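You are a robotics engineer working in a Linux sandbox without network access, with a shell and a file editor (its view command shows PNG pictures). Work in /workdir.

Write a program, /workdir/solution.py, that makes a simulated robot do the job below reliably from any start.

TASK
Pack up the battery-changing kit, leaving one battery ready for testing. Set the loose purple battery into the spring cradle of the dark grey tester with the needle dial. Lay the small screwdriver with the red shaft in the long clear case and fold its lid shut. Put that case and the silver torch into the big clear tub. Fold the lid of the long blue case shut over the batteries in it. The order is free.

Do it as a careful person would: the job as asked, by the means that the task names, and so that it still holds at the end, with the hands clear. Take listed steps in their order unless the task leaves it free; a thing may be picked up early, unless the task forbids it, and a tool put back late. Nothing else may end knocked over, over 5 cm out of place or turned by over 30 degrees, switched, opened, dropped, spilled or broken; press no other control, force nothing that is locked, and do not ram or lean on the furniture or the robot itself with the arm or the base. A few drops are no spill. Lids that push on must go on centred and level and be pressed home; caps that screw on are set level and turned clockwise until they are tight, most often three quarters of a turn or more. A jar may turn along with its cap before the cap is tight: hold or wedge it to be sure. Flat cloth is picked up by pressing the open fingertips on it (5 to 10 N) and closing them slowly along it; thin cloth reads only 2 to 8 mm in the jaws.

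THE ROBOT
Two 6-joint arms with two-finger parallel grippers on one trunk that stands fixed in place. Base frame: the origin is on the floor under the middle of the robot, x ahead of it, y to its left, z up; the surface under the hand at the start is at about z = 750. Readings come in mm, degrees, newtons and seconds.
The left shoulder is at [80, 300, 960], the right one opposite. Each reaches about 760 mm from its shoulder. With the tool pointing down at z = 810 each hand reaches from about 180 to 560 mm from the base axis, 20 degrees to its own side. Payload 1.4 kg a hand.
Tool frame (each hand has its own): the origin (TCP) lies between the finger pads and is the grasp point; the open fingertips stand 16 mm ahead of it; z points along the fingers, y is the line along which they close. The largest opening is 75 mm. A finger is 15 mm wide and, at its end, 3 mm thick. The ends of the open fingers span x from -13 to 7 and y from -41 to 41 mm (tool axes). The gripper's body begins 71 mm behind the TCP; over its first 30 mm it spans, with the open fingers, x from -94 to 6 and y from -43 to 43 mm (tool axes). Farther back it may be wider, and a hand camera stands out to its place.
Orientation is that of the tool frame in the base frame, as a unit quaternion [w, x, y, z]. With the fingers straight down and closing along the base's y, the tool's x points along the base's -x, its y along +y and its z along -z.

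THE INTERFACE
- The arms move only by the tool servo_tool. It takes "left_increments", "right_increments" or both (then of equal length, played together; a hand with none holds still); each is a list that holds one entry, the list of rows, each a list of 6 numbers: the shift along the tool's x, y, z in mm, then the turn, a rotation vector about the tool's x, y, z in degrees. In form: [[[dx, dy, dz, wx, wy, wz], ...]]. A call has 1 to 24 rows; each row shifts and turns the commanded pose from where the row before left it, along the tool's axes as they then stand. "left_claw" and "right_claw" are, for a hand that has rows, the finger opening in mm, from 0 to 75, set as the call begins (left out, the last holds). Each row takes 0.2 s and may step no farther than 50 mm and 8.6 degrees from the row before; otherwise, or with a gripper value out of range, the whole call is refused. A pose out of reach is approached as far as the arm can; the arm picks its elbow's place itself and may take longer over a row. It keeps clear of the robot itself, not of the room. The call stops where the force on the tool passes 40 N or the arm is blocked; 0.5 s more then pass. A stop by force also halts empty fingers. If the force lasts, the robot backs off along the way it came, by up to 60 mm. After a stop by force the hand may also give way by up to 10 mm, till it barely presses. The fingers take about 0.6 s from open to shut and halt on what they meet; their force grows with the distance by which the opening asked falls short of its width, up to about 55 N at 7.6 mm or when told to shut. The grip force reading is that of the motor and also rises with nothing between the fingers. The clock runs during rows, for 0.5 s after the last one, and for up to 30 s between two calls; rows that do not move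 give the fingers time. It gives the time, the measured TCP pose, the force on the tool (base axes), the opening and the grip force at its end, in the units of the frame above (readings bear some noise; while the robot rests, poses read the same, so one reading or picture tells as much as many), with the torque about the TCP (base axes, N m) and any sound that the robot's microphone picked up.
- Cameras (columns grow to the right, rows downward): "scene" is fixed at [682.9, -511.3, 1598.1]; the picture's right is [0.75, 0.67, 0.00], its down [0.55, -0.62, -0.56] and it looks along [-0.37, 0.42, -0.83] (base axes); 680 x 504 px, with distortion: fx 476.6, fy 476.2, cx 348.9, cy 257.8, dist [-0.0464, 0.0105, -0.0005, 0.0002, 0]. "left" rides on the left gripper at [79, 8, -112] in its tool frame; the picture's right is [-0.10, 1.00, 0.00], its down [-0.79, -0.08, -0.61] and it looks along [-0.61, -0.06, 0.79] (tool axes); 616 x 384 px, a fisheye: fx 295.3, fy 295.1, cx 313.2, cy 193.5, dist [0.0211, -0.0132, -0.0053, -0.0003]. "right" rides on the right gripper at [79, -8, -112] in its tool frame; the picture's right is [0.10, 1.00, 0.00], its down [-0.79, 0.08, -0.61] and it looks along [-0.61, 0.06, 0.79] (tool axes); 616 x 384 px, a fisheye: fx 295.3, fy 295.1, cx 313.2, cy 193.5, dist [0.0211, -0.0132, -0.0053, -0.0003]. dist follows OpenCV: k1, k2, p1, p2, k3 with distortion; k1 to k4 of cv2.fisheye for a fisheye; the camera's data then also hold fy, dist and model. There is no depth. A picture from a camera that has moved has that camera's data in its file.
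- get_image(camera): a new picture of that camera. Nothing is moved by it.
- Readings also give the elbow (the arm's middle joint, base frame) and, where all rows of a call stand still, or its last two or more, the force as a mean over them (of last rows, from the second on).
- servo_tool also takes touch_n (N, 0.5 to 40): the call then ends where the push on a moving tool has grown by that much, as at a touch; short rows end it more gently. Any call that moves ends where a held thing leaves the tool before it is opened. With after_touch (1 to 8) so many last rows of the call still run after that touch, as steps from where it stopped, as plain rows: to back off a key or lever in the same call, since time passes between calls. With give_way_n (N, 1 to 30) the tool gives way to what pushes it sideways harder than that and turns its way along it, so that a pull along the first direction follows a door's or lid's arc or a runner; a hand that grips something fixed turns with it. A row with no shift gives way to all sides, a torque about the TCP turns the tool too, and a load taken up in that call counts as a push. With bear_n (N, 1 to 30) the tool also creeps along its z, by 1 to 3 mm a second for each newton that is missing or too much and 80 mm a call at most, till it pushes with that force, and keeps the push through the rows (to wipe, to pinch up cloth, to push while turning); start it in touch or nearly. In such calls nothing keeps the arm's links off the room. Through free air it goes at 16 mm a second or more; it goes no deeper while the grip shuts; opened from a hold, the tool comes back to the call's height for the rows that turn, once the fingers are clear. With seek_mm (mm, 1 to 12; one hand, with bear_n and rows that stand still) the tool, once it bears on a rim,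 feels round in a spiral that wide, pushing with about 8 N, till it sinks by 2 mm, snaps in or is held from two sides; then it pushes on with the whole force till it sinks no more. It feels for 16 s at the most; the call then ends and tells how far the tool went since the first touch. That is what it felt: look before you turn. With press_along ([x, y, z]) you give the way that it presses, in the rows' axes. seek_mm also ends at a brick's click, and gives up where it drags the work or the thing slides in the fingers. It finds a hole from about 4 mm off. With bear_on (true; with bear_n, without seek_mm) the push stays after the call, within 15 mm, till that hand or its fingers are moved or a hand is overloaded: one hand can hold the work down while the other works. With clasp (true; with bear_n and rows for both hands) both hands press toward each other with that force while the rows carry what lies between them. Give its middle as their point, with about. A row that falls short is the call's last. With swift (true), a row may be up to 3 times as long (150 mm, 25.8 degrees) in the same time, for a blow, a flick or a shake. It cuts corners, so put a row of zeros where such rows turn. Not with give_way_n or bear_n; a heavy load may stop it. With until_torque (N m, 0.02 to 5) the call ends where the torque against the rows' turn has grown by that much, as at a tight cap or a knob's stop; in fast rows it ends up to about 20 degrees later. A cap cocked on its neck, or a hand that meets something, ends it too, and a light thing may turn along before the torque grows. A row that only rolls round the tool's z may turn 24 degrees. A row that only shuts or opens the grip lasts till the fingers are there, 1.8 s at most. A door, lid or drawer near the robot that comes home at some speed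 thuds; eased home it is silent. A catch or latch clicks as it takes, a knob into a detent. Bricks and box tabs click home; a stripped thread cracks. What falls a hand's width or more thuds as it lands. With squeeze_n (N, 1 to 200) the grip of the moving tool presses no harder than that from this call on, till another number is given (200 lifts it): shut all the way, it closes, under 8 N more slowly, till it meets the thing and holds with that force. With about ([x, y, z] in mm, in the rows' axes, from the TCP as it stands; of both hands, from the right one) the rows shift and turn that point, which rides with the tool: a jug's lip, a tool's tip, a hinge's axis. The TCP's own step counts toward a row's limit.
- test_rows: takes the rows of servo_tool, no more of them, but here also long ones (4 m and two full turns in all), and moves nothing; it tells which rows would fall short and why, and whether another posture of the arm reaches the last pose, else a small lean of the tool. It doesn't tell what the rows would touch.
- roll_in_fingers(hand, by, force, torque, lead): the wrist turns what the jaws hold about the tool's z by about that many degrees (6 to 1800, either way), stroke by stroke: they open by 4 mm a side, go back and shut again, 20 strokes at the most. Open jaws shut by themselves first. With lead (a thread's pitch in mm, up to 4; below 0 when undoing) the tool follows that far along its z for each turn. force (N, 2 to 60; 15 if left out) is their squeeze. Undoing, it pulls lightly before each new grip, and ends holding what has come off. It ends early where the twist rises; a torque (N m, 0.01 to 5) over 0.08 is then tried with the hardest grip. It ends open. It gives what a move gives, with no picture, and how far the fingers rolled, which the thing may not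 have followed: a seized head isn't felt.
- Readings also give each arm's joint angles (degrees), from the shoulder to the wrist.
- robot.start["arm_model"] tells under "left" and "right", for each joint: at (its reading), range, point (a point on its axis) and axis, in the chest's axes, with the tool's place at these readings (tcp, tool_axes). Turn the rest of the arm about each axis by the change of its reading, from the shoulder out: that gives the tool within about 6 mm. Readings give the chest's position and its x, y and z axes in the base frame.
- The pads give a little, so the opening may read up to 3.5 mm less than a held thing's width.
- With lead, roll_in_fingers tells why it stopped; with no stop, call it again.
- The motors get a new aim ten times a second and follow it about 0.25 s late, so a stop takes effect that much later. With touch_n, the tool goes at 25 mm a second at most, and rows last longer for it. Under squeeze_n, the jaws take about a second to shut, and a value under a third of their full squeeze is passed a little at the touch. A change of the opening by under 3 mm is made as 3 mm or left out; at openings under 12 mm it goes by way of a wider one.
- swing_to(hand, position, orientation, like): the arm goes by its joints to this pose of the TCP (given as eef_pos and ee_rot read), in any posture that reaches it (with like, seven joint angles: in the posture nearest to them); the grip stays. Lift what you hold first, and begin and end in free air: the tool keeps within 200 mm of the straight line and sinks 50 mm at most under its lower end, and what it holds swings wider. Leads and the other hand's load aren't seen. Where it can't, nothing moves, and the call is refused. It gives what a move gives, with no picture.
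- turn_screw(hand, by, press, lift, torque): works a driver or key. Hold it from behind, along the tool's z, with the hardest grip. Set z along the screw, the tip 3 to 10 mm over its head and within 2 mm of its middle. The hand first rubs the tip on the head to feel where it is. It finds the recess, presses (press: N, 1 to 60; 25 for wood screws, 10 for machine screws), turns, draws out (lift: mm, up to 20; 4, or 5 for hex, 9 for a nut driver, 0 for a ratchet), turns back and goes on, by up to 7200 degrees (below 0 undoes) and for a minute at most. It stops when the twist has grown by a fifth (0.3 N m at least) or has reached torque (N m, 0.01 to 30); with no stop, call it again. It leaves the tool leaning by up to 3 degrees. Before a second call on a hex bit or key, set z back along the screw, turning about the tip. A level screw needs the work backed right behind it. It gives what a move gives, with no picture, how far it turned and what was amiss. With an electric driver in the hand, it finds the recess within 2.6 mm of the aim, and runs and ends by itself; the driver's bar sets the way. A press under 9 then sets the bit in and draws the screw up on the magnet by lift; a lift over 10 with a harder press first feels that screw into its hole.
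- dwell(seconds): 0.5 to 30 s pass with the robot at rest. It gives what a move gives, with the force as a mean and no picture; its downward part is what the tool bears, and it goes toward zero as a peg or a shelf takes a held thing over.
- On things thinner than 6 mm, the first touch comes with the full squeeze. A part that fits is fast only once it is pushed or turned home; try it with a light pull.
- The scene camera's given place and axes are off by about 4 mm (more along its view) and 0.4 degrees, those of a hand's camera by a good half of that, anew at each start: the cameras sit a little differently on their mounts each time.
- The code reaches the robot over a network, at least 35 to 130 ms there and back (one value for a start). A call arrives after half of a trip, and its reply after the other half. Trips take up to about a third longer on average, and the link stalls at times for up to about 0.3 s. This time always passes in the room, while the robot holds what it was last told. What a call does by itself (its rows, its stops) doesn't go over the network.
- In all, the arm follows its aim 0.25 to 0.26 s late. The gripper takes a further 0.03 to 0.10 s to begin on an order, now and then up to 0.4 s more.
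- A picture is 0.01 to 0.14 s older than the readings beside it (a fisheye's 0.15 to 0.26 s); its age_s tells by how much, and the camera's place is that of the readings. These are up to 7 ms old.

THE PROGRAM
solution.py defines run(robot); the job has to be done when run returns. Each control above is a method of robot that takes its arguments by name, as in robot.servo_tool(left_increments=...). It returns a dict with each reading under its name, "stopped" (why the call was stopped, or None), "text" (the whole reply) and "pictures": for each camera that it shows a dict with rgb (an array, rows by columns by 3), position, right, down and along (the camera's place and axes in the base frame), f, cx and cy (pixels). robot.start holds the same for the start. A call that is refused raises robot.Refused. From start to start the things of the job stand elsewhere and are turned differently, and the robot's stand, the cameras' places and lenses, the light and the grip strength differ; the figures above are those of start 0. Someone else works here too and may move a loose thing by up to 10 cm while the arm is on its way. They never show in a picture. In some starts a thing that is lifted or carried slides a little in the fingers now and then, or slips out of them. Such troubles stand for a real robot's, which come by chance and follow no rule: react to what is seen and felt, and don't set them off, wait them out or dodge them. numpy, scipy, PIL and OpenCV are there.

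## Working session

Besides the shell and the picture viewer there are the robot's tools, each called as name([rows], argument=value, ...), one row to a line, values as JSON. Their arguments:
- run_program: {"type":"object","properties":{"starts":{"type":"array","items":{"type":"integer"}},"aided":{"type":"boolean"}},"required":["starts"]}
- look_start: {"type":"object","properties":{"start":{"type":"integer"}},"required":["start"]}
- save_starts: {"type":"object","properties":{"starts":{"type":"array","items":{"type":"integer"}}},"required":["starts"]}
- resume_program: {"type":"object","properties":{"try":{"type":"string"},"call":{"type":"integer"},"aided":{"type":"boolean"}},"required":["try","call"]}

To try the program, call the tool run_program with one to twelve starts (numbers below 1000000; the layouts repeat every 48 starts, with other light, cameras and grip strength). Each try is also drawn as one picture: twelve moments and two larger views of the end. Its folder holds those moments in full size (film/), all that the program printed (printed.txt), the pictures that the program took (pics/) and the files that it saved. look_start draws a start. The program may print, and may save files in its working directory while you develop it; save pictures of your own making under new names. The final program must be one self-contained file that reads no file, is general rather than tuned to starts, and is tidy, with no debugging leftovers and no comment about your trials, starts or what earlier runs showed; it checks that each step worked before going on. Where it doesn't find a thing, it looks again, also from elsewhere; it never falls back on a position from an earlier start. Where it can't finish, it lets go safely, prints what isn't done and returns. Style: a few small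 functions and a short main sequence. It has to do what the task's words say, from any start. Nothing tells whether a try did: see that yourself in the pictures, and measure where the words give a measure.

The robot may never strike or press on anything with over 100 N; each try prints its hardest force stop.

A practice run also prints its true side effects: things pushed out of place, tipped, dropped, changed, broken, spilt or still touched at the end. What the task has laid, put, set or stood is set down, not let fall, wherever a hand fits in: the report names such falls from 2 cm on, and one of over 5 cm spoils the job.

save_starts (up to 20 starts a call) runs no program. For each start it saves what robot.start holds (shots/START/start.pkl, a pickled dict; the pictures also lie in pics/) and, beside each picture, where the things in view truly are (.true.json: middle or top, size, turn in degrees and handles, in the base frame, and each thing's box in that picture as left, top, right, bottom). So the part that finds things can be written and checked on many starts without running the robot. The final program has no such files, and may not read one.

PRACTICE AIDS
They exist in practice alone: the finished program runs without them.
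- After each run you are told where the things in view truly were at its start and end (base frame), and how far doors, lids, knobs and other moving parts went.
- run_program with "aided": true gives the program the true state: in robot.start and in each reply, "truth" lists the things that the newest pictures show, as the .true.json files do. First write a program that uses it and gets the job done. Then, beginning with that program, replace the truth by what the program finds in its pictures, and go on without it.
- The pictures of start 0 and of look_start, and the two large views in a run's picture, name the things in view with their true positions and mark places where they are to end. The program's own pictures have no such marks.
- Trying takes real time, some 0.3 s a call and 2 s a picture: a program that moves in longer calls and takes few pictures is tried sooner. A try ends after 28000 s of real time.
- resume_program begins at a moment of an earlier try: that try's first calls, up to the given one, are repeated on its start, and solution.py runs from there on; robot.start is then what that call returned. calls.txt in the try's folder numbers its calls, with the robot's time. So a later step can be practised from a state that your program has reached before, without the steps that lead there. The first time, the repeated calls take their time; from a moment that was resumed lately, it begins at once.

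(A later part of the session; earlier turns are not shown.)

```bash
cd /workdir && cat src/a_geometry.py src/b_chain.py src/c_views.py
```

```text
"""Packs up the battery-changing kit and leaves one battery in the tester.

Lengths are in mm, angles in degrees, poses are 4 x 4 matrices in the base frame.
"""
import functools
import itertools
from typing import NamedTuple

import cv2
import numpy as np
from scipy import sparse
from scipy.optimize import least_squares, minimize
from scipy.spatial import cKDTree
from scipy.spatial.transform import Rotation

TABLE = 750.0
X, Y, Z = np.eye(3)
inv, norm = np.linalg.inv, np.linalg.norm


class Trouble(Exception):
    """A step did not work out; the message says how."""


# ---------------------------------------------------------------- geometry

def turn(vector):
    """The pose that turns by a rotation vector."""
    result = np.eye(4)
    result[:3, :3] = cv2.Rodrigues(np.radians(np.asarray(vector, float)))[0]
    return result


def shift(vector):
    result = np.eye(4)
    result[:3, 3] = vector
    return result


def step_pose(step):
    return shift(step[:3]) @ turn(step[3:])


def angles(pose):
    """The rotation vector of a pose."""
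    return np.degrees(Rotation.from_matrix(pose[:3, :3]).as_rotvec())


def difference(pose, other):
    """The shift and the turn, along the base's axes, that lead from other to pose."""
    return np.r_[pose[:3, 3] - other[:3, 3], angles(pose[:3, :3] @ other[:3, :3].T)]


def nudged(pose, change):
    """The pose after a shift and a turn along the base's axes; undoes difference."""
    result = turn(change[3:]) @ pose
    result[:3, 3] = pose[:3, 3] + change[:3]
    return result


def frame(axes, origin):
    u, _, v = np.linalg.svd(np.array(axes, float).T)
    result = shift(origin)
    result[:3, :3] = u @ v
    return result


def apply(pose, points):
    return np.asarray(points) @ pose[:3, :3].T + pose[:3, 3]


def flat_pose(x, y, yaw):
    """The pose of a thing that lies on the table."""
    return shift([x, y, TABLE]) @ turn(yaw * Z)


def heading(vector):
    return np.degrees(np.arctan2(vector[1], vector[0]))


def unit(vectors):
    return vectors / norm(vectors, axis=-1, keepdims=True)


def lattice(xs, ys, zs):
    return np.stack(np.meshgrid(xs, ys, zs, indexing="ij"), -1).reshape(-1, 3).astype(float)


def between(start, end, pace, turn_pace=6.0):
    """Poses on the straight line from start to end, the last one being end."""
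    change = difference(end, start)
    count = int(np.ceil(max(norm(change[:3]) / pace, norm(change[3:]) / turn_pace, 1)))
    return [nudged(start, change * (i + 1) / count) for i in range(count)]


# ---------------------------------------------------------------- the arm's model

WRIST = np.array([-44, 0, -166])


class Chain:
    """One arm's kinematics, as read from the motors and as it truly stands.

    errors holds the joints' zero errors (6), the camera's shift and turn on its mount (6)
    and the shift and lean of the arm's foot (6).
    """
    ERROR_SPREAD = np.array([1, 1, 1, 3, 2, 2, 0.5, 0.5, 0.8, 0.3, 0.3, 0.3, 10, 10, 6, 0.5, 1, 0.1])
    SAG = np.array([0, 0.04, 0.13, 0.55, 0.8, 0])       # degrees for each N m
    MASSES = np.array([0, 1.3, 1.0, 0.35, 0.35, 0.7])   # kg, of the link after each joint
    STIFFNESS = np.array([70, 88, 90, 13, 5, 4])        # N m for each radian that a joint is held off its aim
    PLAY = np.array([0.145, 0.01, 0, 0, 0.04, 0.02])    # degrees that a joint trails its reading

    def __init__(self, start, side):
        model = start["arm_model"][side]
        chest = frame(start["chest axes"], start["chest position"])
        self.used = [i for i, axis in enumerate(model["axis"]) if np.any(axis)]
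        self.home = np.array(model["at"])[self.used]
        self.limits = np.array(model["range"])[self.used]
        self.points = apply(chest, np.array(model["point"])[self.used])
        self.axes = np.array(model["axis"])[self.used] @ chest[:3, :3].T
        self.axes /= norm(self.axes, axis=1, keepdims=True)
        self.tool = chest @ frame(model["tool_axes"], model["tcp"])
        self.mount = inv(self.tool) @ camera_pose(start["pictures"][side])
        self.errors, self.likely_errors = np.zeros(18), np.zeros(18)

    def forward(self, joints):
        """The tool's pose and each joint's point and axis."""
        pose, points, axes = np.eye(4), [], []
        for point, axis, angle in zip(self.points, self.axes, joints - self.home):
            points.append(pose[:3, :3] @ point + pose[:3, 3])
            axes.append(pose[:3, :3] @ axis)
            link = turn(axis * angle)
            link[:3, 3] = point - link[:3, :3] @ point
            pose = pose @ link
        return pose @ self.tool, np.array(points), np.array(axes)

    def inverse(self, pose, seed):
        """The joint angles nearest to seed that give the pose, and how far they miss it."""
        joints, weight = np.array(seed, float), np.array([1, 1, 1, 200, 200, 200])
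        for _ in range(30):
            now, points, axes = self.forward(joints)
            turn_left = cv2.Rodrigues(pose[:3, :3] @ now[:3, :3].T)[0].ravel()
            miss = np.r_[pose[:3, 3] - now[:3, 3], turn_left] * weight
            if norm(miss) < 0.02:
                break
            slope = np.vstack([np.cross(axes, now[:3, 3] - points).T, axes.T]) * weight[:, None]
            step = np.degrees(np.linalg.solve(slope.T @ slope + 9 * np.eye(6), slope.T @ miss))
            joints = np.clip(joints + step / max(1, abs(step).max() / 25), *self.limits.T)
        return joints, norm(miss)

    def sag(self, joints):
        """How far each joint gives under the arm's own weight."""
        tool, points, axes = self.forward(joints)
        centres = np.array([points[0], points[1:3].mean(0), points[2:4].mean(0), points[3],
                            points[4], apply(tool, [-43, 0, -90])])
        moments = [self.MASSES[i:] @ (centres[i:] - points[i]) for i in range(6)]
        return self.SAG * np.sum(np.cross(moments, -0.00981 * Z) * axes, 1)

    def strain(self, joints, force):
        """How far beyond these angles the joints have to aim for the tool to push with a force."""
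        tool, points, axes = self.forward(joints)
        return np.degrees(np.sum(np.cross(tool[:3, 3] - points, force / 1000) * axes, 1) / self.STIFFNESS)

    def lean(self, errors):
        return shift(self.points[0]) @ step_pose(errors[12:]) @ shift(-self.points[0])

    def true_pose(self, links, errors):
        """The tool's true pose; links are the motors' angles with the sag added."""
        return self.lean(errors) @ self.forward(links + errors[:6])[0]

    def true_mount(self, errors):
        return step_pose(errors[6:12]) @ self.mount

    def true_camera(self, links, errors):
        return self.true_pose(links, errors) @ self.true_mount(errors)

    def motors_for(self, pose, seed=None):
        """The motors' angles that truly give the pose, and how far they miss it."""
        if seed is None:
            bearing = heading(apply(pose, WRIST) - self.points[0])
            roll = (heading(-pose[:3, 0]) - bearing + 180) % 360 - 180
            seed = [bearing * self.axes[0, 2], 40, 90, 30, 90, roll * self.axes[5, 2]]
        links, miss = self.inverse(inv(self.lean(self.errors)) @ pose, seed)
        return links - self.errors[:6] - self.sag(links), miss

    def may_reach(self, poses):
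        """A quick test, for an array of poses, of the elbow's stretch and the wrist's roll."""
        wrists = poses[:, :3, :3] @ WRIST + poses[:, :3, 3] - self.points[0]
        outward = unit(wrists * [1, 1, 0])
        across = np.cross(Z, outward)
        last_links = unit(poses[:, :3, 2] - across * np.sum(across * poses[:, :3, 2], 1, keepdims=True))
        stretch = norm(wrists - 74 * last_links - 20 * outward - 41 * Z, axis=1)
        return (stretch < 510) & (np.sum(across * poses[:, :3, 1], 1) > -0.5)

    def sees(self, pose, point):
        """Whether a point lies well within the picture of the hand's camera."""
        right, down, along = apply(inv(pose @ self.mount), point)
        return abs(down) < 0.54 * along and abs(right) < along

    def reaches(self, pose):
        """The motors' angles for a pose that leaves the elbow bent and no joint at its end, else None."""
        if not self.may_reach(pose[None])[0]:
            return None
        motors, miss = self.motors_for(pose)
        spare = np.minimum(motors - self.limits[:, 0], self.limits[:, 1] - motors)
        return motors if miss < 0.2 and spare.min() > 4 and motors[2] > 42 else None
# ---------------------------------------------------------------- pictures

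def camera_pose(picture):
    return frame([picture["right"], picture["down"], picture["along"]], picture["position"])


def sample(image, pixels, border=0):
    """The image's values at an array of pixels of any shape."""
    flat = pixels.reshape(-1, 2).astype(np.float32)
    padded = np.pad(flat, ((0, -len(flat) % 1024), (0, 0))).reshape(-1, 1024, 2)
    values = cv2.remap(image, padded, None, cv2.INTER_LINEAR, borderValue=(border,) * 4)
    return values.reshape(-1, *image.shape[2:])[:len(flat)].reshape(pixels.shape[:-1] + image.shape[2:])


def blur(image, sigma):
    return cv2.GaussianBlur(image, (0, 0), sigma)


class View:
    """A picture with the best estimate of where it was taken from."""

    def __init__(self, picture, chain=None, links=None, gap=75):
        self.lens, self.rgb, self.chain, self.links = picture, np.asarray(picture["rgb"], np.uint8), chain, links
        self.pose = self.given = camera_pose(picture)
        self.own_error = np.zeros(6)
        self.grain = None
        self.measure_colours()
        self.clear = self.past_hand(gap) if chain else np.ones(self.red.shape, np.uint8)

    def measure_colours(self):
        """Takes colours relative to the table's wood, which cancels the colour cast.

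        The tints red, blue and light are log ratios; shadows do not show in the first two.
        """
        logs = np.log(blur(np.float32(self.rgb), 1.0) + 3)
        tints = np.dstack([logs[..., 0] - logs[..., 1], logs[..., 2] - logs[..., 1], logs[..., 1]])
        wood = np.median(tints[cv2.inRange(tints, (-0.1, -1, 3), (0.4, -0.22, 6)) > 0], 0)
        self.tints = tints - wood
        self.red, self.blue, self.light = np.moveaxis(self.tints, 2, 0)
        self.gain = np.exp(-wood[2] - np.array([wood[0], 0, wood[1]]))

    def channels(self, pixels):
        """The relative red, green and blue at the pixels, then the three tints."""
        return np.concatenate([self.gain * (3.0 + sample(self.rgb, pixels)), sample(self.tints, pixels)], -1)

    def shows(self, pixels):
        return sample(np.float32(self.clear), pixels) > 0.9

    def past_hand(self, gap):
        """Marks the pixels that are hidden neither by the hand nor by the lens's rim."""
        rows, cols = np.indices(self.red.shape)
        clear = (np.hypot(cols - self.lens["cx"], rows - self.lens["cy"]) < 300).astype(np.uint8)
        sections = [lattice([back, front], [gap / 2, gap / 2 + thick], [z]) for z, back, front, thick in FINGER]
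        pieces = [np.vstack(pair) * [1, side, 1] for pair in zip(sections, sections[1:]) for side in (-1, 1)]
        for piece in pieces + [lattice([-92, 8], np.linspace(-55, 55, 9), [-58, -85])]:
            pixels = self.project(piece, self.chain.true_mount(self.chain.errors))
            cv2.fillConvexPoly(clear, cv2.convexHull(np.int32(pixels + 0.5)), 0)
        return cv2.erode(clear, np.ones((5, 5)))

    def hide(self, shape):
        """Leaves out of account what lies behind some balls: rows of x, y, z and radius."""
        radii = 3 + self.lens["f"] * shape[:, 3] / norm(shape[:, :3] - self.pose[:3, 3], axis=1)
        for (col, row), radius in zip(self.project(shape[:, :3]), radii):
            cv2.circle(self.clear, (int(col), int(row)), int(radius), 0, -1)

    def project(self, points, pose=None):
        x, y, z = np.moveaxis(apply(inv(self.pose if pose is None else pose), points), -1, 0)
        k, radius = self.lens["dist"], np.hypot(x, y) + 1e-9
        if self.lens.get("model") == "fisheye":
            angle = np.arctan2(radius, z).clip(0, 1.5)
            scale = angle * np.polyval([k[3], k[2], k[1], k[0], 1], angle ** 2) / radius
            u, v = x * scale, y * scale
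        else:
            x, y = x / np.maximum(z, radius / 2), y / np.maximum(z, radius / 2)
            square = x * x + y * y
            scale = np.polyval([k[4], k[1], k[0], 1], square)
            u = x * scale + 2 * k[2] * x * y + k[3] * (square + 2 * x * x)
            v = y * scale + 2 * k[3] * x * y + k[2] * (square + 2 * y * y)
        return np.stack([self.lens["f"] * u + self.lens["cx"], self.lens["fy"] * v + self.lens["cy"]], -1)


def find_fingertips(chain, views):
    """Takes the camera's shift on its mount from where the dark, open fingertips show."""
    found = []
    for expected in views[0].project(FINGER_MARKS, chain.mount):
        pixels = lattice(np.arange(-22, 22, 0.25), np.arange(-24, 26, 0.25), [0])[:, :2].reshape(176, -1, 2) + expected
        brightest = np.max([view.channels(pixels)[..., 0] for view in views], 0)
        count, labels, stats, _ = cv2.connectedComponentsWithStats(np.uint8(brightest < 0.72))
        finger = pixels[labels == 1 + stats[1:, 4].argmax()] if count > 1 else pixels[0]
        found.append(finger[finger[:, 1] < finger[:, 1].min() + 5].mean(0))
    fit = least_squares(lambda moved: (views[0].project(FINGER_MARKS - moved, chain.mount) - found).ravel(), np.zeros(3))
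    if norm(fit.fun) < 3 and norm(fit.x) < 12:
        chain.errors[6:9] = chain.likely_errors[6:9] = fit.x


# ---------------------------------------------------------------- calibration on the table's grain

CELL, PATCH = 1.5, 20       # the table's map has cells of that size, and a patch reaches that many cells round its middle
MAP_CORNER = np.array([160, -800, TABLE])
MAP_KNOTS = (MAP_CORNER + CELL * lattice(np.arange(1.5, 496, 4), np.arange(1.5, 1068, 4), [0])).reshape(124, -1, 3)


class Grain(NamedTuple):
    """The wood's fine pattern on the table's map, the share of each patch that it covers, and the pose it was laid out from."""
    pattern: np.ndarray
    cover: np.ndarray
    pose: np.ndarray


def map_grain(view):
    """Lays a view's grain out on the table's map, leaving out things and shadows' edges."""
    grey = np.log(view.rgb.mean(2, dtype=np.float32) + 8)
    smooth = blur(grey, 2.0)
    edge = np.hypot(cv2.Sobel(smooth, -1, 1, 0), cv2.Sobel(smooth, -1, 0, 1)) / 8 > 0.025
    wood = (abs(blur(view.red, 1.5)) < 0.16) & (abs(blur(view.blue, 1.5) + 0.18) < 0.3) & (view.light > -1.3)
    wood = cv2.erode((wood & ~edge) * view.clear, np.ones((5, 5)))
    slant = norm((MAP_KNOTS - view.pose[:3, 3])[..., :2], axis=-1) / (view.pose[2, 3] - TABLE)
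    pixels, slant = (cv2.resize(np.float32(knots), None, fx=4, fy=4) for knots in (view.project(MAP_KNOTS), slant))
    mask = np.float32((sample(np.float32(wood), pixels) > 0.9) & (slant < 2))
    values = sample(grey, pixels) * mask
    fine, coarse = (blur(values, s / CELL) / (blur(mask, s / CELL) + 1e-4) for s in (1.3, 6))
    cover = cv2.blur(mask, (2 * PATCH + 1,) * 2)[::PATCH, ::PATCH].copy()
    view.grain = Grain(np.int8(100 * np.tanh((fine - coarse) / 0.025) * mask), cover, view.pose)


def peak_offset(before, peak, after):
    return (after - before) / (2 * (2 * peak - before - after) + 1e-9)


def shared_patches(one, other):
    return np.argwhere((one.cover > 0.65) & (other.cover > 0.5)) * PATCH


def match_grain(one, other, reach):
    """Pairs of rays, each in its camera's axes, that meet the same patch of the table."""
    def cut(grain, middle, half):
        return np.float32(grain.pattern[middle[0] - half:middle[0] + half + 1, middle[1] - half:middle[1] + half + 1])

    cells, pairs = int(reach / CELL), []
    for middle in shared_patches(one, other):
        if np.any(middle < PATCH + cells) or np.any(middle + PATCH + cells >= one.pattern.shape):
            continue
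        scores = cv2.matchTemplate(cut(other, middle, PATCH + cells), cut(one, middle, PATCH), cv2.TM_CCORR_NORMED)
        _, best, _, (col, row) = cv2.minMaxLoc(scores)
        if best > 0.35 and 0 < row < 2 * cells and 0 < col < 2 * cells:
            moved = [row - cells + peak_offset(*scores[row - 1:row + 2, col]),
                     col - cells + peak_offset(*scores[row, col - 1:col + 2])]
            pairs.append([apply(inv(one.pose), MAP_CORNER + CELL * np.r_[middle, 0]),
                          apply(inv(other.pose), MAP_CORNER + CELL * np.r_[middle + moved, 0])])
    return np.reshape(pairs, (-1, 2, 3))


def meet_table(poses, rays):
    """Where rays meet the table, and how that moves with a shift and a turn of their camera."""
    along = np.einsum("nij,nj->ni", poses[:, :3, :3], rays)
    along *= ((TABLE - poses[:, 2, 3]) / along[:, 2])[:, None]
    by_shift = np.concatenate([np.tile(np.eye(2), (len(rays), 1, 1)), -along[:, :2, None] / along[:, 2:, None]], 2)
    by_turn = np.radians(np.cross(along[:, None], by_shift))
    return (poses[:, :3, 3] + along)[:, :2], np.concatenate([by_shift, by_turn], 2)


class Calibration:
    """Finds the arms' errors and the cameras' true poses that make all pictures agree on the table."""
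    OWN_SPREAD = {"scene": np.array([5, 5, 5, 0.4, 0.4, 0.4]), "hand": np.array([0.5, 0.5, 0.5, 0.1, 0.1, 0.1])}
    RECENT = 8

    def __init__(self, chains, survey):
        self.chains, self.survey, self.views = chains, survey, list(survey)
        for reach in (54, 24, 9):
            for view in survey:
                self.place(view)
                map_grain(view)
            self.matches = {(a, b): match_grain(a.grain, b.grain, reach) for a, b in itertools.combinations(survey, 2)}
            self.solve(np.geomspace(reach / 2, max(1, reach / 15), 8))

    def place(self, view):
        base = view.chain.true_camera(view.links, view.chain.errors) if view.chain else view.given
        view.pose = nudged(base, view.own_error)

    def add(self, view):
        self.place(view)
        map_grain(view)
        self.views = self.survey + self.views[len(self.survey):][-self.RECENT:]
        self.matches = {pair: rays for pair, rays in self.matches.items() if set(pair) <= set(self.views)}
        for old in sorted(self.views, key=lambda old: len(shared_patches(view.grain, old.grain)))[-6:]:
            self.matches[view, old] = match_grain(view.grain, old.grain, 9)
        self.views.append(view)
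        self.solve([3, 1.5, 1])

    def pose_slopes(self):
        """How each view's pose changes with the unknowns: the arms' errors, then each view's own."""
        count = len(self.views)
        slopes = np.hstack([np.zeros((6 * count, 36)), np.eye(6 * count)])
        for i, view in enumerate(self.views):
            if view.chain:
                chain, column = view.chain, 18 * self.chains.index(view.chain)
                poses = [chain.true_camera(view.links, chain.errors + e) for e in 0.01 * np.eye(19, 18)]
                slopes[6 * i:6 * i + 6, column:column + 18] = np.transpose(
                    [difference(pose, poses[-1]) / 0.01 for pose in poses[:-1]])
        return slopes

    def solve(self, tolerances):
        rays = np.concatenate(list(self.matches.values()))
        owners = np.concatenate([np.tile([self.views.index(view) for view in pair], (len(matches), 1))
                                 for pair, matches in self.matches.items()])
        columns = np.broadcast_to(6 * owners[:, None, :, None] + np.arange(6), (len(rays), 2, 2, 6)).ravel()
        spreads = np.concatenate([chain.ERROR_SPREAD for chain in self.chains] +
                                 [self.OWN_SPREAD["hand" if view.chain else "scene"] for view in self.views])
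        likely = np.concatenate([chain.likely_errors for chain in self.chains] + [np.zeros(6 * len(self.views))])
        slopes = self.pose_slopes()
        for tolerance in tolerances:
            poses = np.array([view.pose for view in self.views])
            (a, by_a), (b, by_b) = (meet_table(poses[owners[:, k]], rays[:, k]) for k in (0, 1))
            weight = 1 / (1 + np.sum((a - b) ** 2, 1) / tolerance ** 2) / max(tolerance / 2, 1)
            entries = np.stack([by_a, -by_b], 2) * weight[:, None, None, None]
            jacobian = sparse.csr_matrix((entries.ravel(), (np.arange(2 * len(rays)).repeat(12), columns)),
                                         (2 * len(rays), len(slopes)))
            state = np.concatenate([c.errors for c in self.chains] + [v.own_error for v in self.views])
            normal = slopes.T @ (jacobian.T @ jacobian).toarray() @ slopes + np.diag(spreads ** -2.0)
            pull = slopes.T @ (jacobian.T @ ((a - b) * weight[:, None]).ravel()) + (state - likely) / spreads ** 2
            state -= np.linalg.solve(normal, pull)
            for chain, errors in zip(self.chains, state[:36].reshape(2, 18)):
                chain.errors = errors
            for view, error in zip(self.views, state[36:].reshape(-1, 6)):
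                view.own_error = error
                self.place(view)
```

```bash
cd /workdir && cat src/d_room.py src/e_things.py src/f_finding.py
```

```text
# ---------------------------------------------------------------- shapes and room to move

DOWN = np.diag([-1.0, 1, -1, 1])
FREE_AIR = TABLE + 140
AMPLE = 16.0
FINGER = np.array([                 # sections along the tool's z: z, x from, x to, thickness
    (16, -5, 5, 3), (0, -21, 6, 5.5), (-20, -41, 7, 11), (-34, -60, 8, 16), (-43, -92, 9, 22), (-62, -92, 10, 22)])
FINGER_MARKS = np.array([[5.3, -39.3, 12.5], [5.3, 39.3, 12.5]])


def block(low, high, spacing=6.0):
    """Points that fill a box."""
    return lattice(*(np.linspace(a, b, int(np.ceil((b - a) / spacing)) + 1) for a, b in zip(low, high)))


def rounded_square(half, z, count=48, stretch=1.018):
    """A level ring that is a little longer along y than along x."""
    around = np.linspace(0, 2 * np.pi, count, endpoint=False)
    ring = np.c_[np.cos(around), np.sin(around), 0 * around]
    return half * ring / norm(ring, 3.4, axis=1, keepdims=True) * [1 / stretch, stretch, 0] + z * Z


def balls(points, radius=0.0):
    return np.c_[points, np.full(len(points), radius)]


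def placed(pose, shape):
    return np.c_[apply(pose, shape[:, :3]), shape[:, 3]]


@functools.lru_cache
def hand_shape(gap):
    """The hand as balls in the tool's frame: rows of x, y, z and radius."""
    pieces = [[[80, 0, -118, 22], [-44, 0, -105, 34], [-82, 0, -88, 22], [-44, 0, -165, 40], [-44, 0, -235, 48]],
              balls(block((0, 0, -118), (60, 0, -118), 15), 10), balls(lattice(range(-86, 1, 12), [-36, 36], [-72]), 9),
              balls(lattice([-86, -1], [-22, -7, 7, 22], [-72]), 9)]
    for z in (14.5, 8, 0, -10, -21, -34, -52):
        back, front, thickness = (np.interp(-z, -FINGER[:, 0], FINGER[:, i]) for i in (1, 2, 3))
        xs = np.linspace(back + thickness / 3, front - thickness / 3, int((front - back) / (thickness / 2 + 6)) + 2)
        pieces.append(balls(lattice(xs, [(gap + thickness) / 2, -(gap + thickness) / 2], [z]), thickness / 2))
    return np.vstack(pieces)


def lowest(poses, shape):
    return np.min(poses[..., 2, :3] @ shape[:, :3].T - shape[:, 3], -1) + poses[..., 2, 3]


def raised(poses, shape, floor):
    """The poses, lifted as far as it takes to keep the shape above a floor."""
    poses = np.array(poses)
    poses[..., 2, 3] += np.maximum(0, floor - lowest(poses, shape))
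    return poses


def leaning(chain, position, yaw, lean):
    """A pose with the fingers down, but leaning away from the arm's foot."""
    return shift(position) @ turn(lean * unit(np.cross(position - chain.points[0], Z))) @ turn(yaw * Z) @ DOWN


class Room:
    """What a hand has to keep clear of: a floor, the beam that bears the arms and the given points."""
    BEAM = np.vstack([block((160, -430, 796), (160, 430, 860)), block((60, -430, 860), (160, 430, 860), 8)])

    def __init__(self, clouds, floor=TABLE):
        self.tree, self.floor = cKDTree(np.vstack([self.BEAM, *clouds])), floor

    def clearance(self, poses, shape):
        """For each pose, how far the shape stays from everything."""
        poses = np.array(poses)
        points = shape[:, :3] @ poses[:, :3, :3].transpose(0, 2, 1) + poses[:, None, :3, 3]
        free = np.where(shape[:, 2] < -25, points[..., 2] - self.floor, np.inf)
        for part in (shape[:, 3] <= 11, shape[:, 3] > 11):
            nearest = self.tree.query(points[:, part], distance_upper_bound=AMPLE + shape[part, 3].max(initial=0))[0]
            free[:, part] = np.minimum(free[:, part], nearest)
        return np.min(free - shape[:, 3], 1)

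    def crowding(self, poses, shape):
        """For each pose, what it costs to come so close to things."""
        clearance = self.clearance(poses, shape)
        return np.where(clearance > 2, 40 / clearance.clip(2, AMPLE) - 40 / AMPLE, np.inf)


BODY = Room([rounded_square(48, z) + [60, y, 0] for y in (-300, 300) for z in range(860, 1020, 8)], floor=0)


def clears_body(chain, stations, shape):
    """Whether the robot, which goes by its motors' angles, will let the hand pass by its own body."""
    way = np.linspace(stations[:-1], stations[1:], 6).reshape(-1, 6)
    return BODY.clearance([chain.forward(motors)[0] for motors in way], shape).min() > 12


def cheapest(options, rate, budget):
    """The best outcome of rate(option, budget left) over (cost, option) pairs, that cost added; or None."""
    best = None
    for cost, option in sorted(options, key=lambda pair: pair[0]):
        if cost + 0.3 >= budget:
            break
        outcome = rate(option, budget - cost)
        if outcome and outcome.cost + cost < budget:
            budget = outcome.cost + cost
            best = outcome._replace(cost=budget)
    return best


class Route(NamedTuple):
    """A way down from free air: its top, a pose just short of the goal, and the goal."""
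    cost: float
    top: np.ndarray = None
    near: np.ndarray = None
    goal: np.ndarray = None


def route_to(chain, goal, shape, room, budget):
    """The roomiest way down to a pose, or None; the camera sees that pose from its top, and its last leg runs along the fingers."""
    near = goal @ shift(-32 * Z)
    stations = [chain.reaches(goal), chain.reaches(near)]
    if any(motors is None for motors in stations) or not clears_body(chain, stations, shape):
        return None
    shape = np.vstack([shape, balls([apply(inv(goal), chain.forward(stations[0])[1][4])], 48)])
    least = room.crowding(between(near, goal, 8), shape).max()
    outward = unit((goal[:3, 3] - chain.points[0]) * [1, 1, 0])

    def rate(bend, budget):
        for back in (0, 35, 70, 105):
            top = raised(nudged(near @ shift(-back * Z), np.r_[-bend[0] * outward, bend[1] * np.cross(outward, Z)]), shape, FREE_AIR)
            if chain.sees(top, goal[:3, 3]):
                break
        cost = room.crowding(between(top, near, 9), shape).max() - least if chain.may_reach(top[None])[0] else np.inf
        motors = chain.reaches(top) if cost < budget else None
        if motors is not None and clears_body(chain, [stations[1], motors], shape[:-1]):
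            return Route(max(cost, 0), top, near, goal)

    bends = (0, 0), (30, 0), (0, 12), (30, 12), (70, 0), (70, 12), (0, 24), (-30, 0)
    return cheapest([(least + 0.02 * i, bend) for i, bend in enumerate(bends)], rate, budget)


def best_route(chain, costs, goals, shape, room, budget):
    """The best route to any of an array of goals, each of which has a cost of its own."""
    likely = chain.may_reach(goals) & (costs < budget)
    if not likely.any():
        return None
    options = [(cost + crowding, (goal, crowding)) for cost, goal, crowding
               in zip(costs[likely], goals[likely], room.crowding(goals[likely], shape))]

    def rate(option, budget):
        route = route_to(chain, option[0], shape, room, budget + option[1])
        return route and route._replace(cost=route.cost - option[1])

    return cheapest(options, rate, budget)
# ---------------------------------------------------------------- what the things look like

class Paint(NamedTuple):
    """A colour: its ranges of red, blue and light, and the mix of channels in which its rim shows."""
    low: tuple
    high: tuple
    contrast: tuple


WOOD = Paint((-0.16, -0.4, -1.3), (0.16, 0.12, 0.6), ())
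CLEAR = Paint((-0.13, 0.12, -0.6), (0.0, 0.4, 0.7), (-3, -1, 4, 0, 0, 0))
BLUISH = Paint((-0.35, 0.15, -0.7), (-0.08, 0.55, 0.5), (-3, 0, 3, 0, 0, 0))
PAST_BLUISH = BLUISH._replace(contrast=(3, 0, -3, 0, 0, 0))
TEAL = Paint((-0.7, 0.25, -0.8), (-0.22, 0.7, 0.3), (-2, 0, 2, 0, 0, 0))
SILVER = Paint((-0.2, 0.24, -0.8), (-0.04, 0.48, 2), (0, 0, 0, -1.5, 1.5, 0))
PALE = SILVER._replace(contrast=(0, 1, 0, 0, 0, 0))
PURPLE = Paint((0.02, 0.45, -1.3), (0.5, 1.2, 0.4), (0, -1.5, 1.5, 0, 0, 0))
WHITE = Paint((-0.25, 0.2, -0.2), (0.05, 0.5, 2), (0.3, 0.4, 0.3, 0, 0, 0))
RED = Paint((0.25, -0.15, -1.6), (2, 0.5, 0.2), (2, -2, 0, 0, 0, 0))
SLATE = Paint((-0.7, 0.3, -2.2), (-0.1, 1.0, -0.35), (-1, -0.5, 0.5, 0, 0, 0))
YELLOW = Paint((-0.1, -2, -0.8), (0.5, -0.3, 1), (1, 0.5, -1.5, 0, 0, 0))


def rod(*rings):
    """The rings of a round part along x, each given by its x, radius and height."""
    around = np.linspace(0, 2 * np.pi, 24, endpoint=False)
    return np.vstack([np.c_[x + 0 * around, r * np.cos(around), z + r * np.sin(around)] for x, r, z in rings])


def rod_bulk(*rings):
    """Points all over such a round part."""
    xs, radii, heights = np.transpose(rings)
    return rod(*((x, np.interp(x, xs, radii), np.interp(x, xs, heights)) for x in np.arange(xs[0], xs[-1] + 1, 6)))[::2]


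def plate(xs, ys, z, corner=0.0):
    """The rim of a level rectangle with round corners."""
    around = np.radians(np.arange(7.5, 360, 15))
    x, y = np.cos(around), np.sin(around)
    return np.c_[np.where(x > 0, xs[1] - corner, xs[0] + corner) + corner * x,
                 np.where(y > 0, ys[1] - corner, ys[0] + corner) + corner * y, z + 0 * x]


class Kind(NamedTuple):
    """A kind of thing: convex parts with their paints, and points that fill it.

    Its frame stands on the table under its middle, with x along its length.
    """
    parts: list
    bulk: np.ndarray
    symmetry: int = 360     # the turn after which it looks the same
    marks: list = None      # level patches of paint to spot it by, where its parts won't do
    sleeved: bool = False   # whether its parts are round bands whose paint leaves their ends bare


def hinge(width, height, angle):
    """The pose of a case's lid, turned open about the upper edge of its +y side."""
    return shift([0, width / 2, height]) @ turn(-angle * X) @ shift([0, -width / 2, -height])


def case_kind(paint, length, width, height, angle):
    xs, ys = np.array([-length, length]) / 2, np.array([-width, width]) / 2
    inset, lid = np.array([3, -3]), hinge(width, height, angle)
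    tray = np.vstack([plate(xs + inset, ys + inset, 0, 4), plate(xs, ys, height, 6)])
    cover = apply(lid, np.vstack([plate(xs, ys, height, 6), plate(xs + inset / 2, ys + inset / 2, height + 7, 5)]))
    edge = apply(lid, lattice(xs + 2 * inset, [ys[0], ys[0] + 3], [height, height + 7]))
    parts = [(tray, paint), (cover, paint), (edge, paint)] if angle else [(np.vstack([tray, cover]), paint)]
    walls = block((xs[0], ys[0], 0), (xs[1], ys[1], height))
    walls = walls[(abs(walls[:, 0]) > xs[1] - 1) | (abs(walls[:, 1]) > ys[1] - 1)]
    bulk = np.vstack([walls, apply(lid, block((xs[0], ys[0], height), (xs[1], ys[1], height + 7), 7))])
    return Kind(parts, bulk, 360 if angle else 180)


BATTERY = Kind([(rod((-24.5, 7, 7), (9.5, 7, 7)), PURPLE), (rod((9.5, 7, 7), (23, 7, 7)), PALE)],
               rod_bulk((-24, 7, 7), (24, 7, 7)), sleeved=True)
TESTER = Kind([(np.vstack([plate((-42.2, 36.4), (-13, 89.3), z, 2) for z in (0, 22.4)]), SLATE),
               (plate((-34.8, 29), (43, 81.7), 22.7), WHITE),
               (np.vstack([plate((-9.6, 3.6), (17.4, 30.6), z, 6.6) for z in (23, 27)]), YELLOW)],
              np.vstack([block((-43, 14, 0), (37, 90, 22.5)), block((-43, -14, 0), (-32, 14, 22.5)),
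                         block((26, -14, 0), (37, 14, 24)), plate((-9.6, 3.6), (17.4, 30.6), 27, 6.6)]))
SCREWDRIVER = Kind([(rod((-64, 6, 6.5), (12, 6, 6.5)), CLEAR), (rod((13, 2.5, 6.5), (56, 2.3, 6.5)), RED)],
                   rod_bulk((-69, 6.5, 6.5), (12, 6.5, 6.5), (15, 3, 6.5), (69, 3, 6.5)))
TORCH = Kind([(rod((-81, 14, 14), (26, 15, 19.5)), SILVER),
              (rod((26, 15, 19.5), (44, 21, 20.5), (83, 21.7, 22)), SILVER)],
             rod_bulk((-84, 14, 14), (26, 15, 19.5), (44, 21, 21), (84, 22, 22)))
TUB = Kind([(np.vstack([rounded_square(136.6, 90.5), rounded_square(136.2, 102.6), rounded_square(111.5, 7.4)]), BLUISH),
            (rounded_square(123.2, 102.7), PAST_BLUISH)],
           np.vstack([rounded_square(103 + 0.18 * z, z, 150) for z in range(8, 117, 6)] +
                     [rounded_square(half, z, 150) for half, z in ((136, 91), (136, 97), (136, 103), (130, 109), (128, 116))]),
           180, [(rounded_square(half, z, stretch=1), BLUISH) for half, z in ((110, 6), (135, 100))])
CLEAR_SIZE, BLUE_SIZE = (212, 68, 19), (200, 74, 20)
CLEAR_OPEN, CLEAR_SHUT = (case_kind(CLEAR, *CLEAR_SIZE, angle) for angle in (95, 0))
BLUE_OPEN, BLUE_SHUT = (case_kind(TEAL, *BLUE_SIZE, angle) for angle in (90, 0))
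# ---------------------------------------------------------------- finding things

FLAT = np.eye(6)[[0, 1, 5]]         # the freedoms of a thing that lies on a known floor
LOOSE = np.eye(6)[[0, 1, 2, 4, 5]]  # those of one that may lie at any height and tilt


class Sighting(NamedTuple):
    """A fitted pose and the share of the visible outline that agrees with it, less if little is visible."""
    pose: np.ndarray
    agreement: float


def sleeve_rim(eye, corners):
    """Points that go round the side which a round band along x turns to the eye."""
    middle, (length, _, width) = corners.mean(0), np.ptp(corners, axis=0)
    toward = (eye - middle)[1:]
    around = np.radians(heading(toward)) + np.arccos(min(width / 2 / norm(toward), 0.9)) * np.linspace(-1, 1, 13)
    arc = middle + width / 2 * np.c_[0 * around, np.cos(around), np.sin(around)]
    return np.vstack([arc + length / 2 * X, arc[::-1] - length / 2 * X])


def outline(view, pose, corners, sleeved, count=64):
    """Points, in the thing's frame, that go round a part as the view sees it."""
    eye = apply(inv(pose), view.pose[:3, 3])
    corners = sleeve_rim(eye, corners) if sleeved else corners
    rays = corners - eye
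    along = unit(rays.mean(0))
    flat = 1000 * rays @ np.linalg.svd(along[None])[2][1:].T / (rays @ along)[:, None]
    order = np.arange(len(flat)) if sleeved else cv2.convexHull(np.float32(flat), returnPoints=False).ravel()
    order = np.append(order, order[0])
    length = np.r_[0, np.cumsum(norm(np.diff(flat[order], axis=0), axis=1))]
    stations = np.linspace(0, length[-1], count, endpoint=False)
    return np.transpose([np.interp(stations, length, column) for column in corners[order].T])


def edge_offsets(view, pose, points, paint, freedoms, reach):
    """For the visible points of an outline: how far out the picture's edge lies (pixels, nan
    where there is none), and how the point moves outward with each freedom of the pose."""
    pixels, *moved = view.project(np.array([apply(pose @ step_pose(step), points) for step in [np.zeros(6), *freedoms]]))
    normals = (np.roll(pixels, 1, 0) - np.roll(pixels, -1, 0))[:, ::-1] * [1, -1]
    normals *= np.sign(np.sum(normals * (pixels - pixels.mean(0)))) / (norm(normals, axis=1, keepdims=True) + 1e-9)
    steps = np.arange(-reach - 1.5, reach + 1.6, 0.5)
    lines = pixels[:, None] + steps[:, None] * normals[:, None]
    beside = normals[:, None, ::-1] * [1, -1]
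    values = view.channels(np.array([lines - beside, lines, lines + beside])).mean(0) @ paint.contrast
    falls = sum(values[:, i:i - 6] - values[:, 6 - i:len(steps) - i] for i in (0, 1, 2)) / 2.5
    clear = view.shows(lines)
    falls *= clear[:, :-6] & clear[:, 6:]
    best = 1 + np.argmax((np.minimum(falls, 0.3 + falls / 4) * (1 - (steps[3:-3] / reach) ** 2 / 2))[:, 1:-1], 1)
    before, peak, after = (falls[np.arange(len(best)), best + i] for i in (-1, 0, 1))
    offsets = np.where(peak > 0.12, steps[best + 3] + np.clip(peak_offset(before, peak, after), -1, 1) / 2, np.nan)
    seen = clear[:, abs(steps) < 2.6].all(1)
    return offsets[seen], np.sum((np.array(moved) - pixels) * normals, 2).T[seen]


def fit_outline(kind, pose, views, freedoms=FLAT, reaches=(8, 5, 3, 3)):
    """Moves the pose till the parts' outlines lie on the pictures' edges."""
    for reach in reaches:
        found = [edge_offsets(view, pose, outline(view, pose, corners, kind.sleeved), paint, freedoms, reach)
                 for view in views for corners, paint in kind.parts]
        offsets, slopes = (np.concatenate(column) for column in zip(*found))
        good, change = np.isfinite(offsets), np.zeros(len(freedoms))
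        for tolerance in np.geomspace(reach, reach / 4, 5):
            weighted = slopes[good].T / (1 + ((offsets[good] - slopes[good] @ change) / tolerance) ** 2) ** 2
            change = np.linalg.solve(weighted @ slopes[good] + 0.1 * np.eye(len(change)), weighted @ offsets[good])
        pose = pose @ step_pose(change @ freedoms)
    agreeing = np.sum(abs(offsets - slopes @ change) < 1.5)
    return Sighting(pose, agreeing / max(len(offsets), 0.65 * 64 * len(kind.parts)))


def paint_map(views, paint, cells):
    """For each point, the share of the views in which it shows the paint."""
    hits, looks = 0, 0.3
    for view in views:
        painted = cv2.inRange(view.tints, paint.low, paint.high) / np.float32(255)
        both = sample(np.dstack([painted * view.clear, view.clear]), view.project(cells))
        hits, looks = hits + both[..., 0], looks + both[..., 1]
    return hits / looks


def stencil(corners, yaw, cell):
    """A filter that answers to a part's footprint with nothing of its paint round it."""
    gap = 1 + int(np.ptp(corners[:, 2]) / 6 / cell)
    half = int(norm(corners[:, :2], axis=1).max() / cell) + 2 * gap + 4
    footprint = apply(turn(yaw * Z), corners)[:, 1::-1] / cell + half
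    inside = cv2.fillConvexPoly(np.zeros((2 * half + 1,) * 2, np.float32),
                                cv2.convexHull(np.int32(footprint * 16)), 1, shift=4)
    ring = cv2.dilate(inside, np.ones((4 * gap + 5,) * 2)) - cv2.dilate(inside, np.ones((2 * gap + 1,) * 2))
    return inside / inside.sum() - ring / ring.sum()


def likely_poses(kind, views, area, base, count=6, cell=3.0):
    """The poses at which the parts' paints stand out best."""
    xs, ys = (np.arange(low, high, cell) for low, high in zip(*area))
    yaws = np.arange(0, kind.symmetry, 6)
    scores = np.zeros((len(yaws), len(xs), len(ys)), np.float32)
    for corners, paint in kind.marks or kind.parts:
        shown = paint_map(views, paint, lattice(xs, ys, [base + corners[:, 2].mean()]).reshape(len(xs), -1, 3))
        scores += [cv2.filter2D(shown, -1, stencil(corners, yaw, cell), borderType=cv2.BORDER_REPLICATE) for yaw in yaws]
    span = int(np.ptp(kind.bulk[:, 1]) / 4 / cell) + 2
    for _ in range(count):
        k, i, j = np.unravel_index(scores.argmax(), scores.shape)
        if scores[k, i, j] > 0.15 * len(kind.parts):
            yield shift([xs[i], ys[j], base]) @ turn(yaws[k] * Z)
        scores[np.arange(k - 4, k + 5) % len(yaws), max(i - span, 0):i + span + 1, max(j - span, 0):j + span + 1] = 0


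def search(kind, views, area, base, hints=(), freedoms=FLAT):
    """The best sighting of a kind of thing that lies at one of the hinted poses or else within the area."""
    best = Sighting(np.eye(4), 0)
    for pose in itertools.chain(hints, likely_poses(kind, views, area, base)):
        nearest = sorted(views, key=lambda view: (not view.shows(view.project(pose[:3, 3])), norm(view.pose[:3, 3] - pose[:3, 3])))
        sighting = fit_outline(kind, pose, nearest[:4], freedoms)
        if sighting.agreement > best.agreement + (0.05 if hints else 0):
            best = sighting
        if hints and best.agreement > 0.88:
            break
    if hints:
        turns = round(heading((inv(best.pose) @ hints[0])[:3, 0]) / kind.symmetry)
        best = best._replace(pose=best.pose @ turn(turns * kind.symmetry * Z))
    return best


def work_area(views):
    """The part of the table in which things may lie, from its near edge on."""
    xs = np.arange(150, 400, 3.0)
    wood = paint_map(views, WOOD, lattice(xs, np.arange(-500, 500, 10), [TABLE]).reshape(len(xs), -1, 3)).mean(1)
    edge = xs[np.argmax(wood > 0.5 * wood.max())]
    return (edge, -720), (edge + 600, 620)
```

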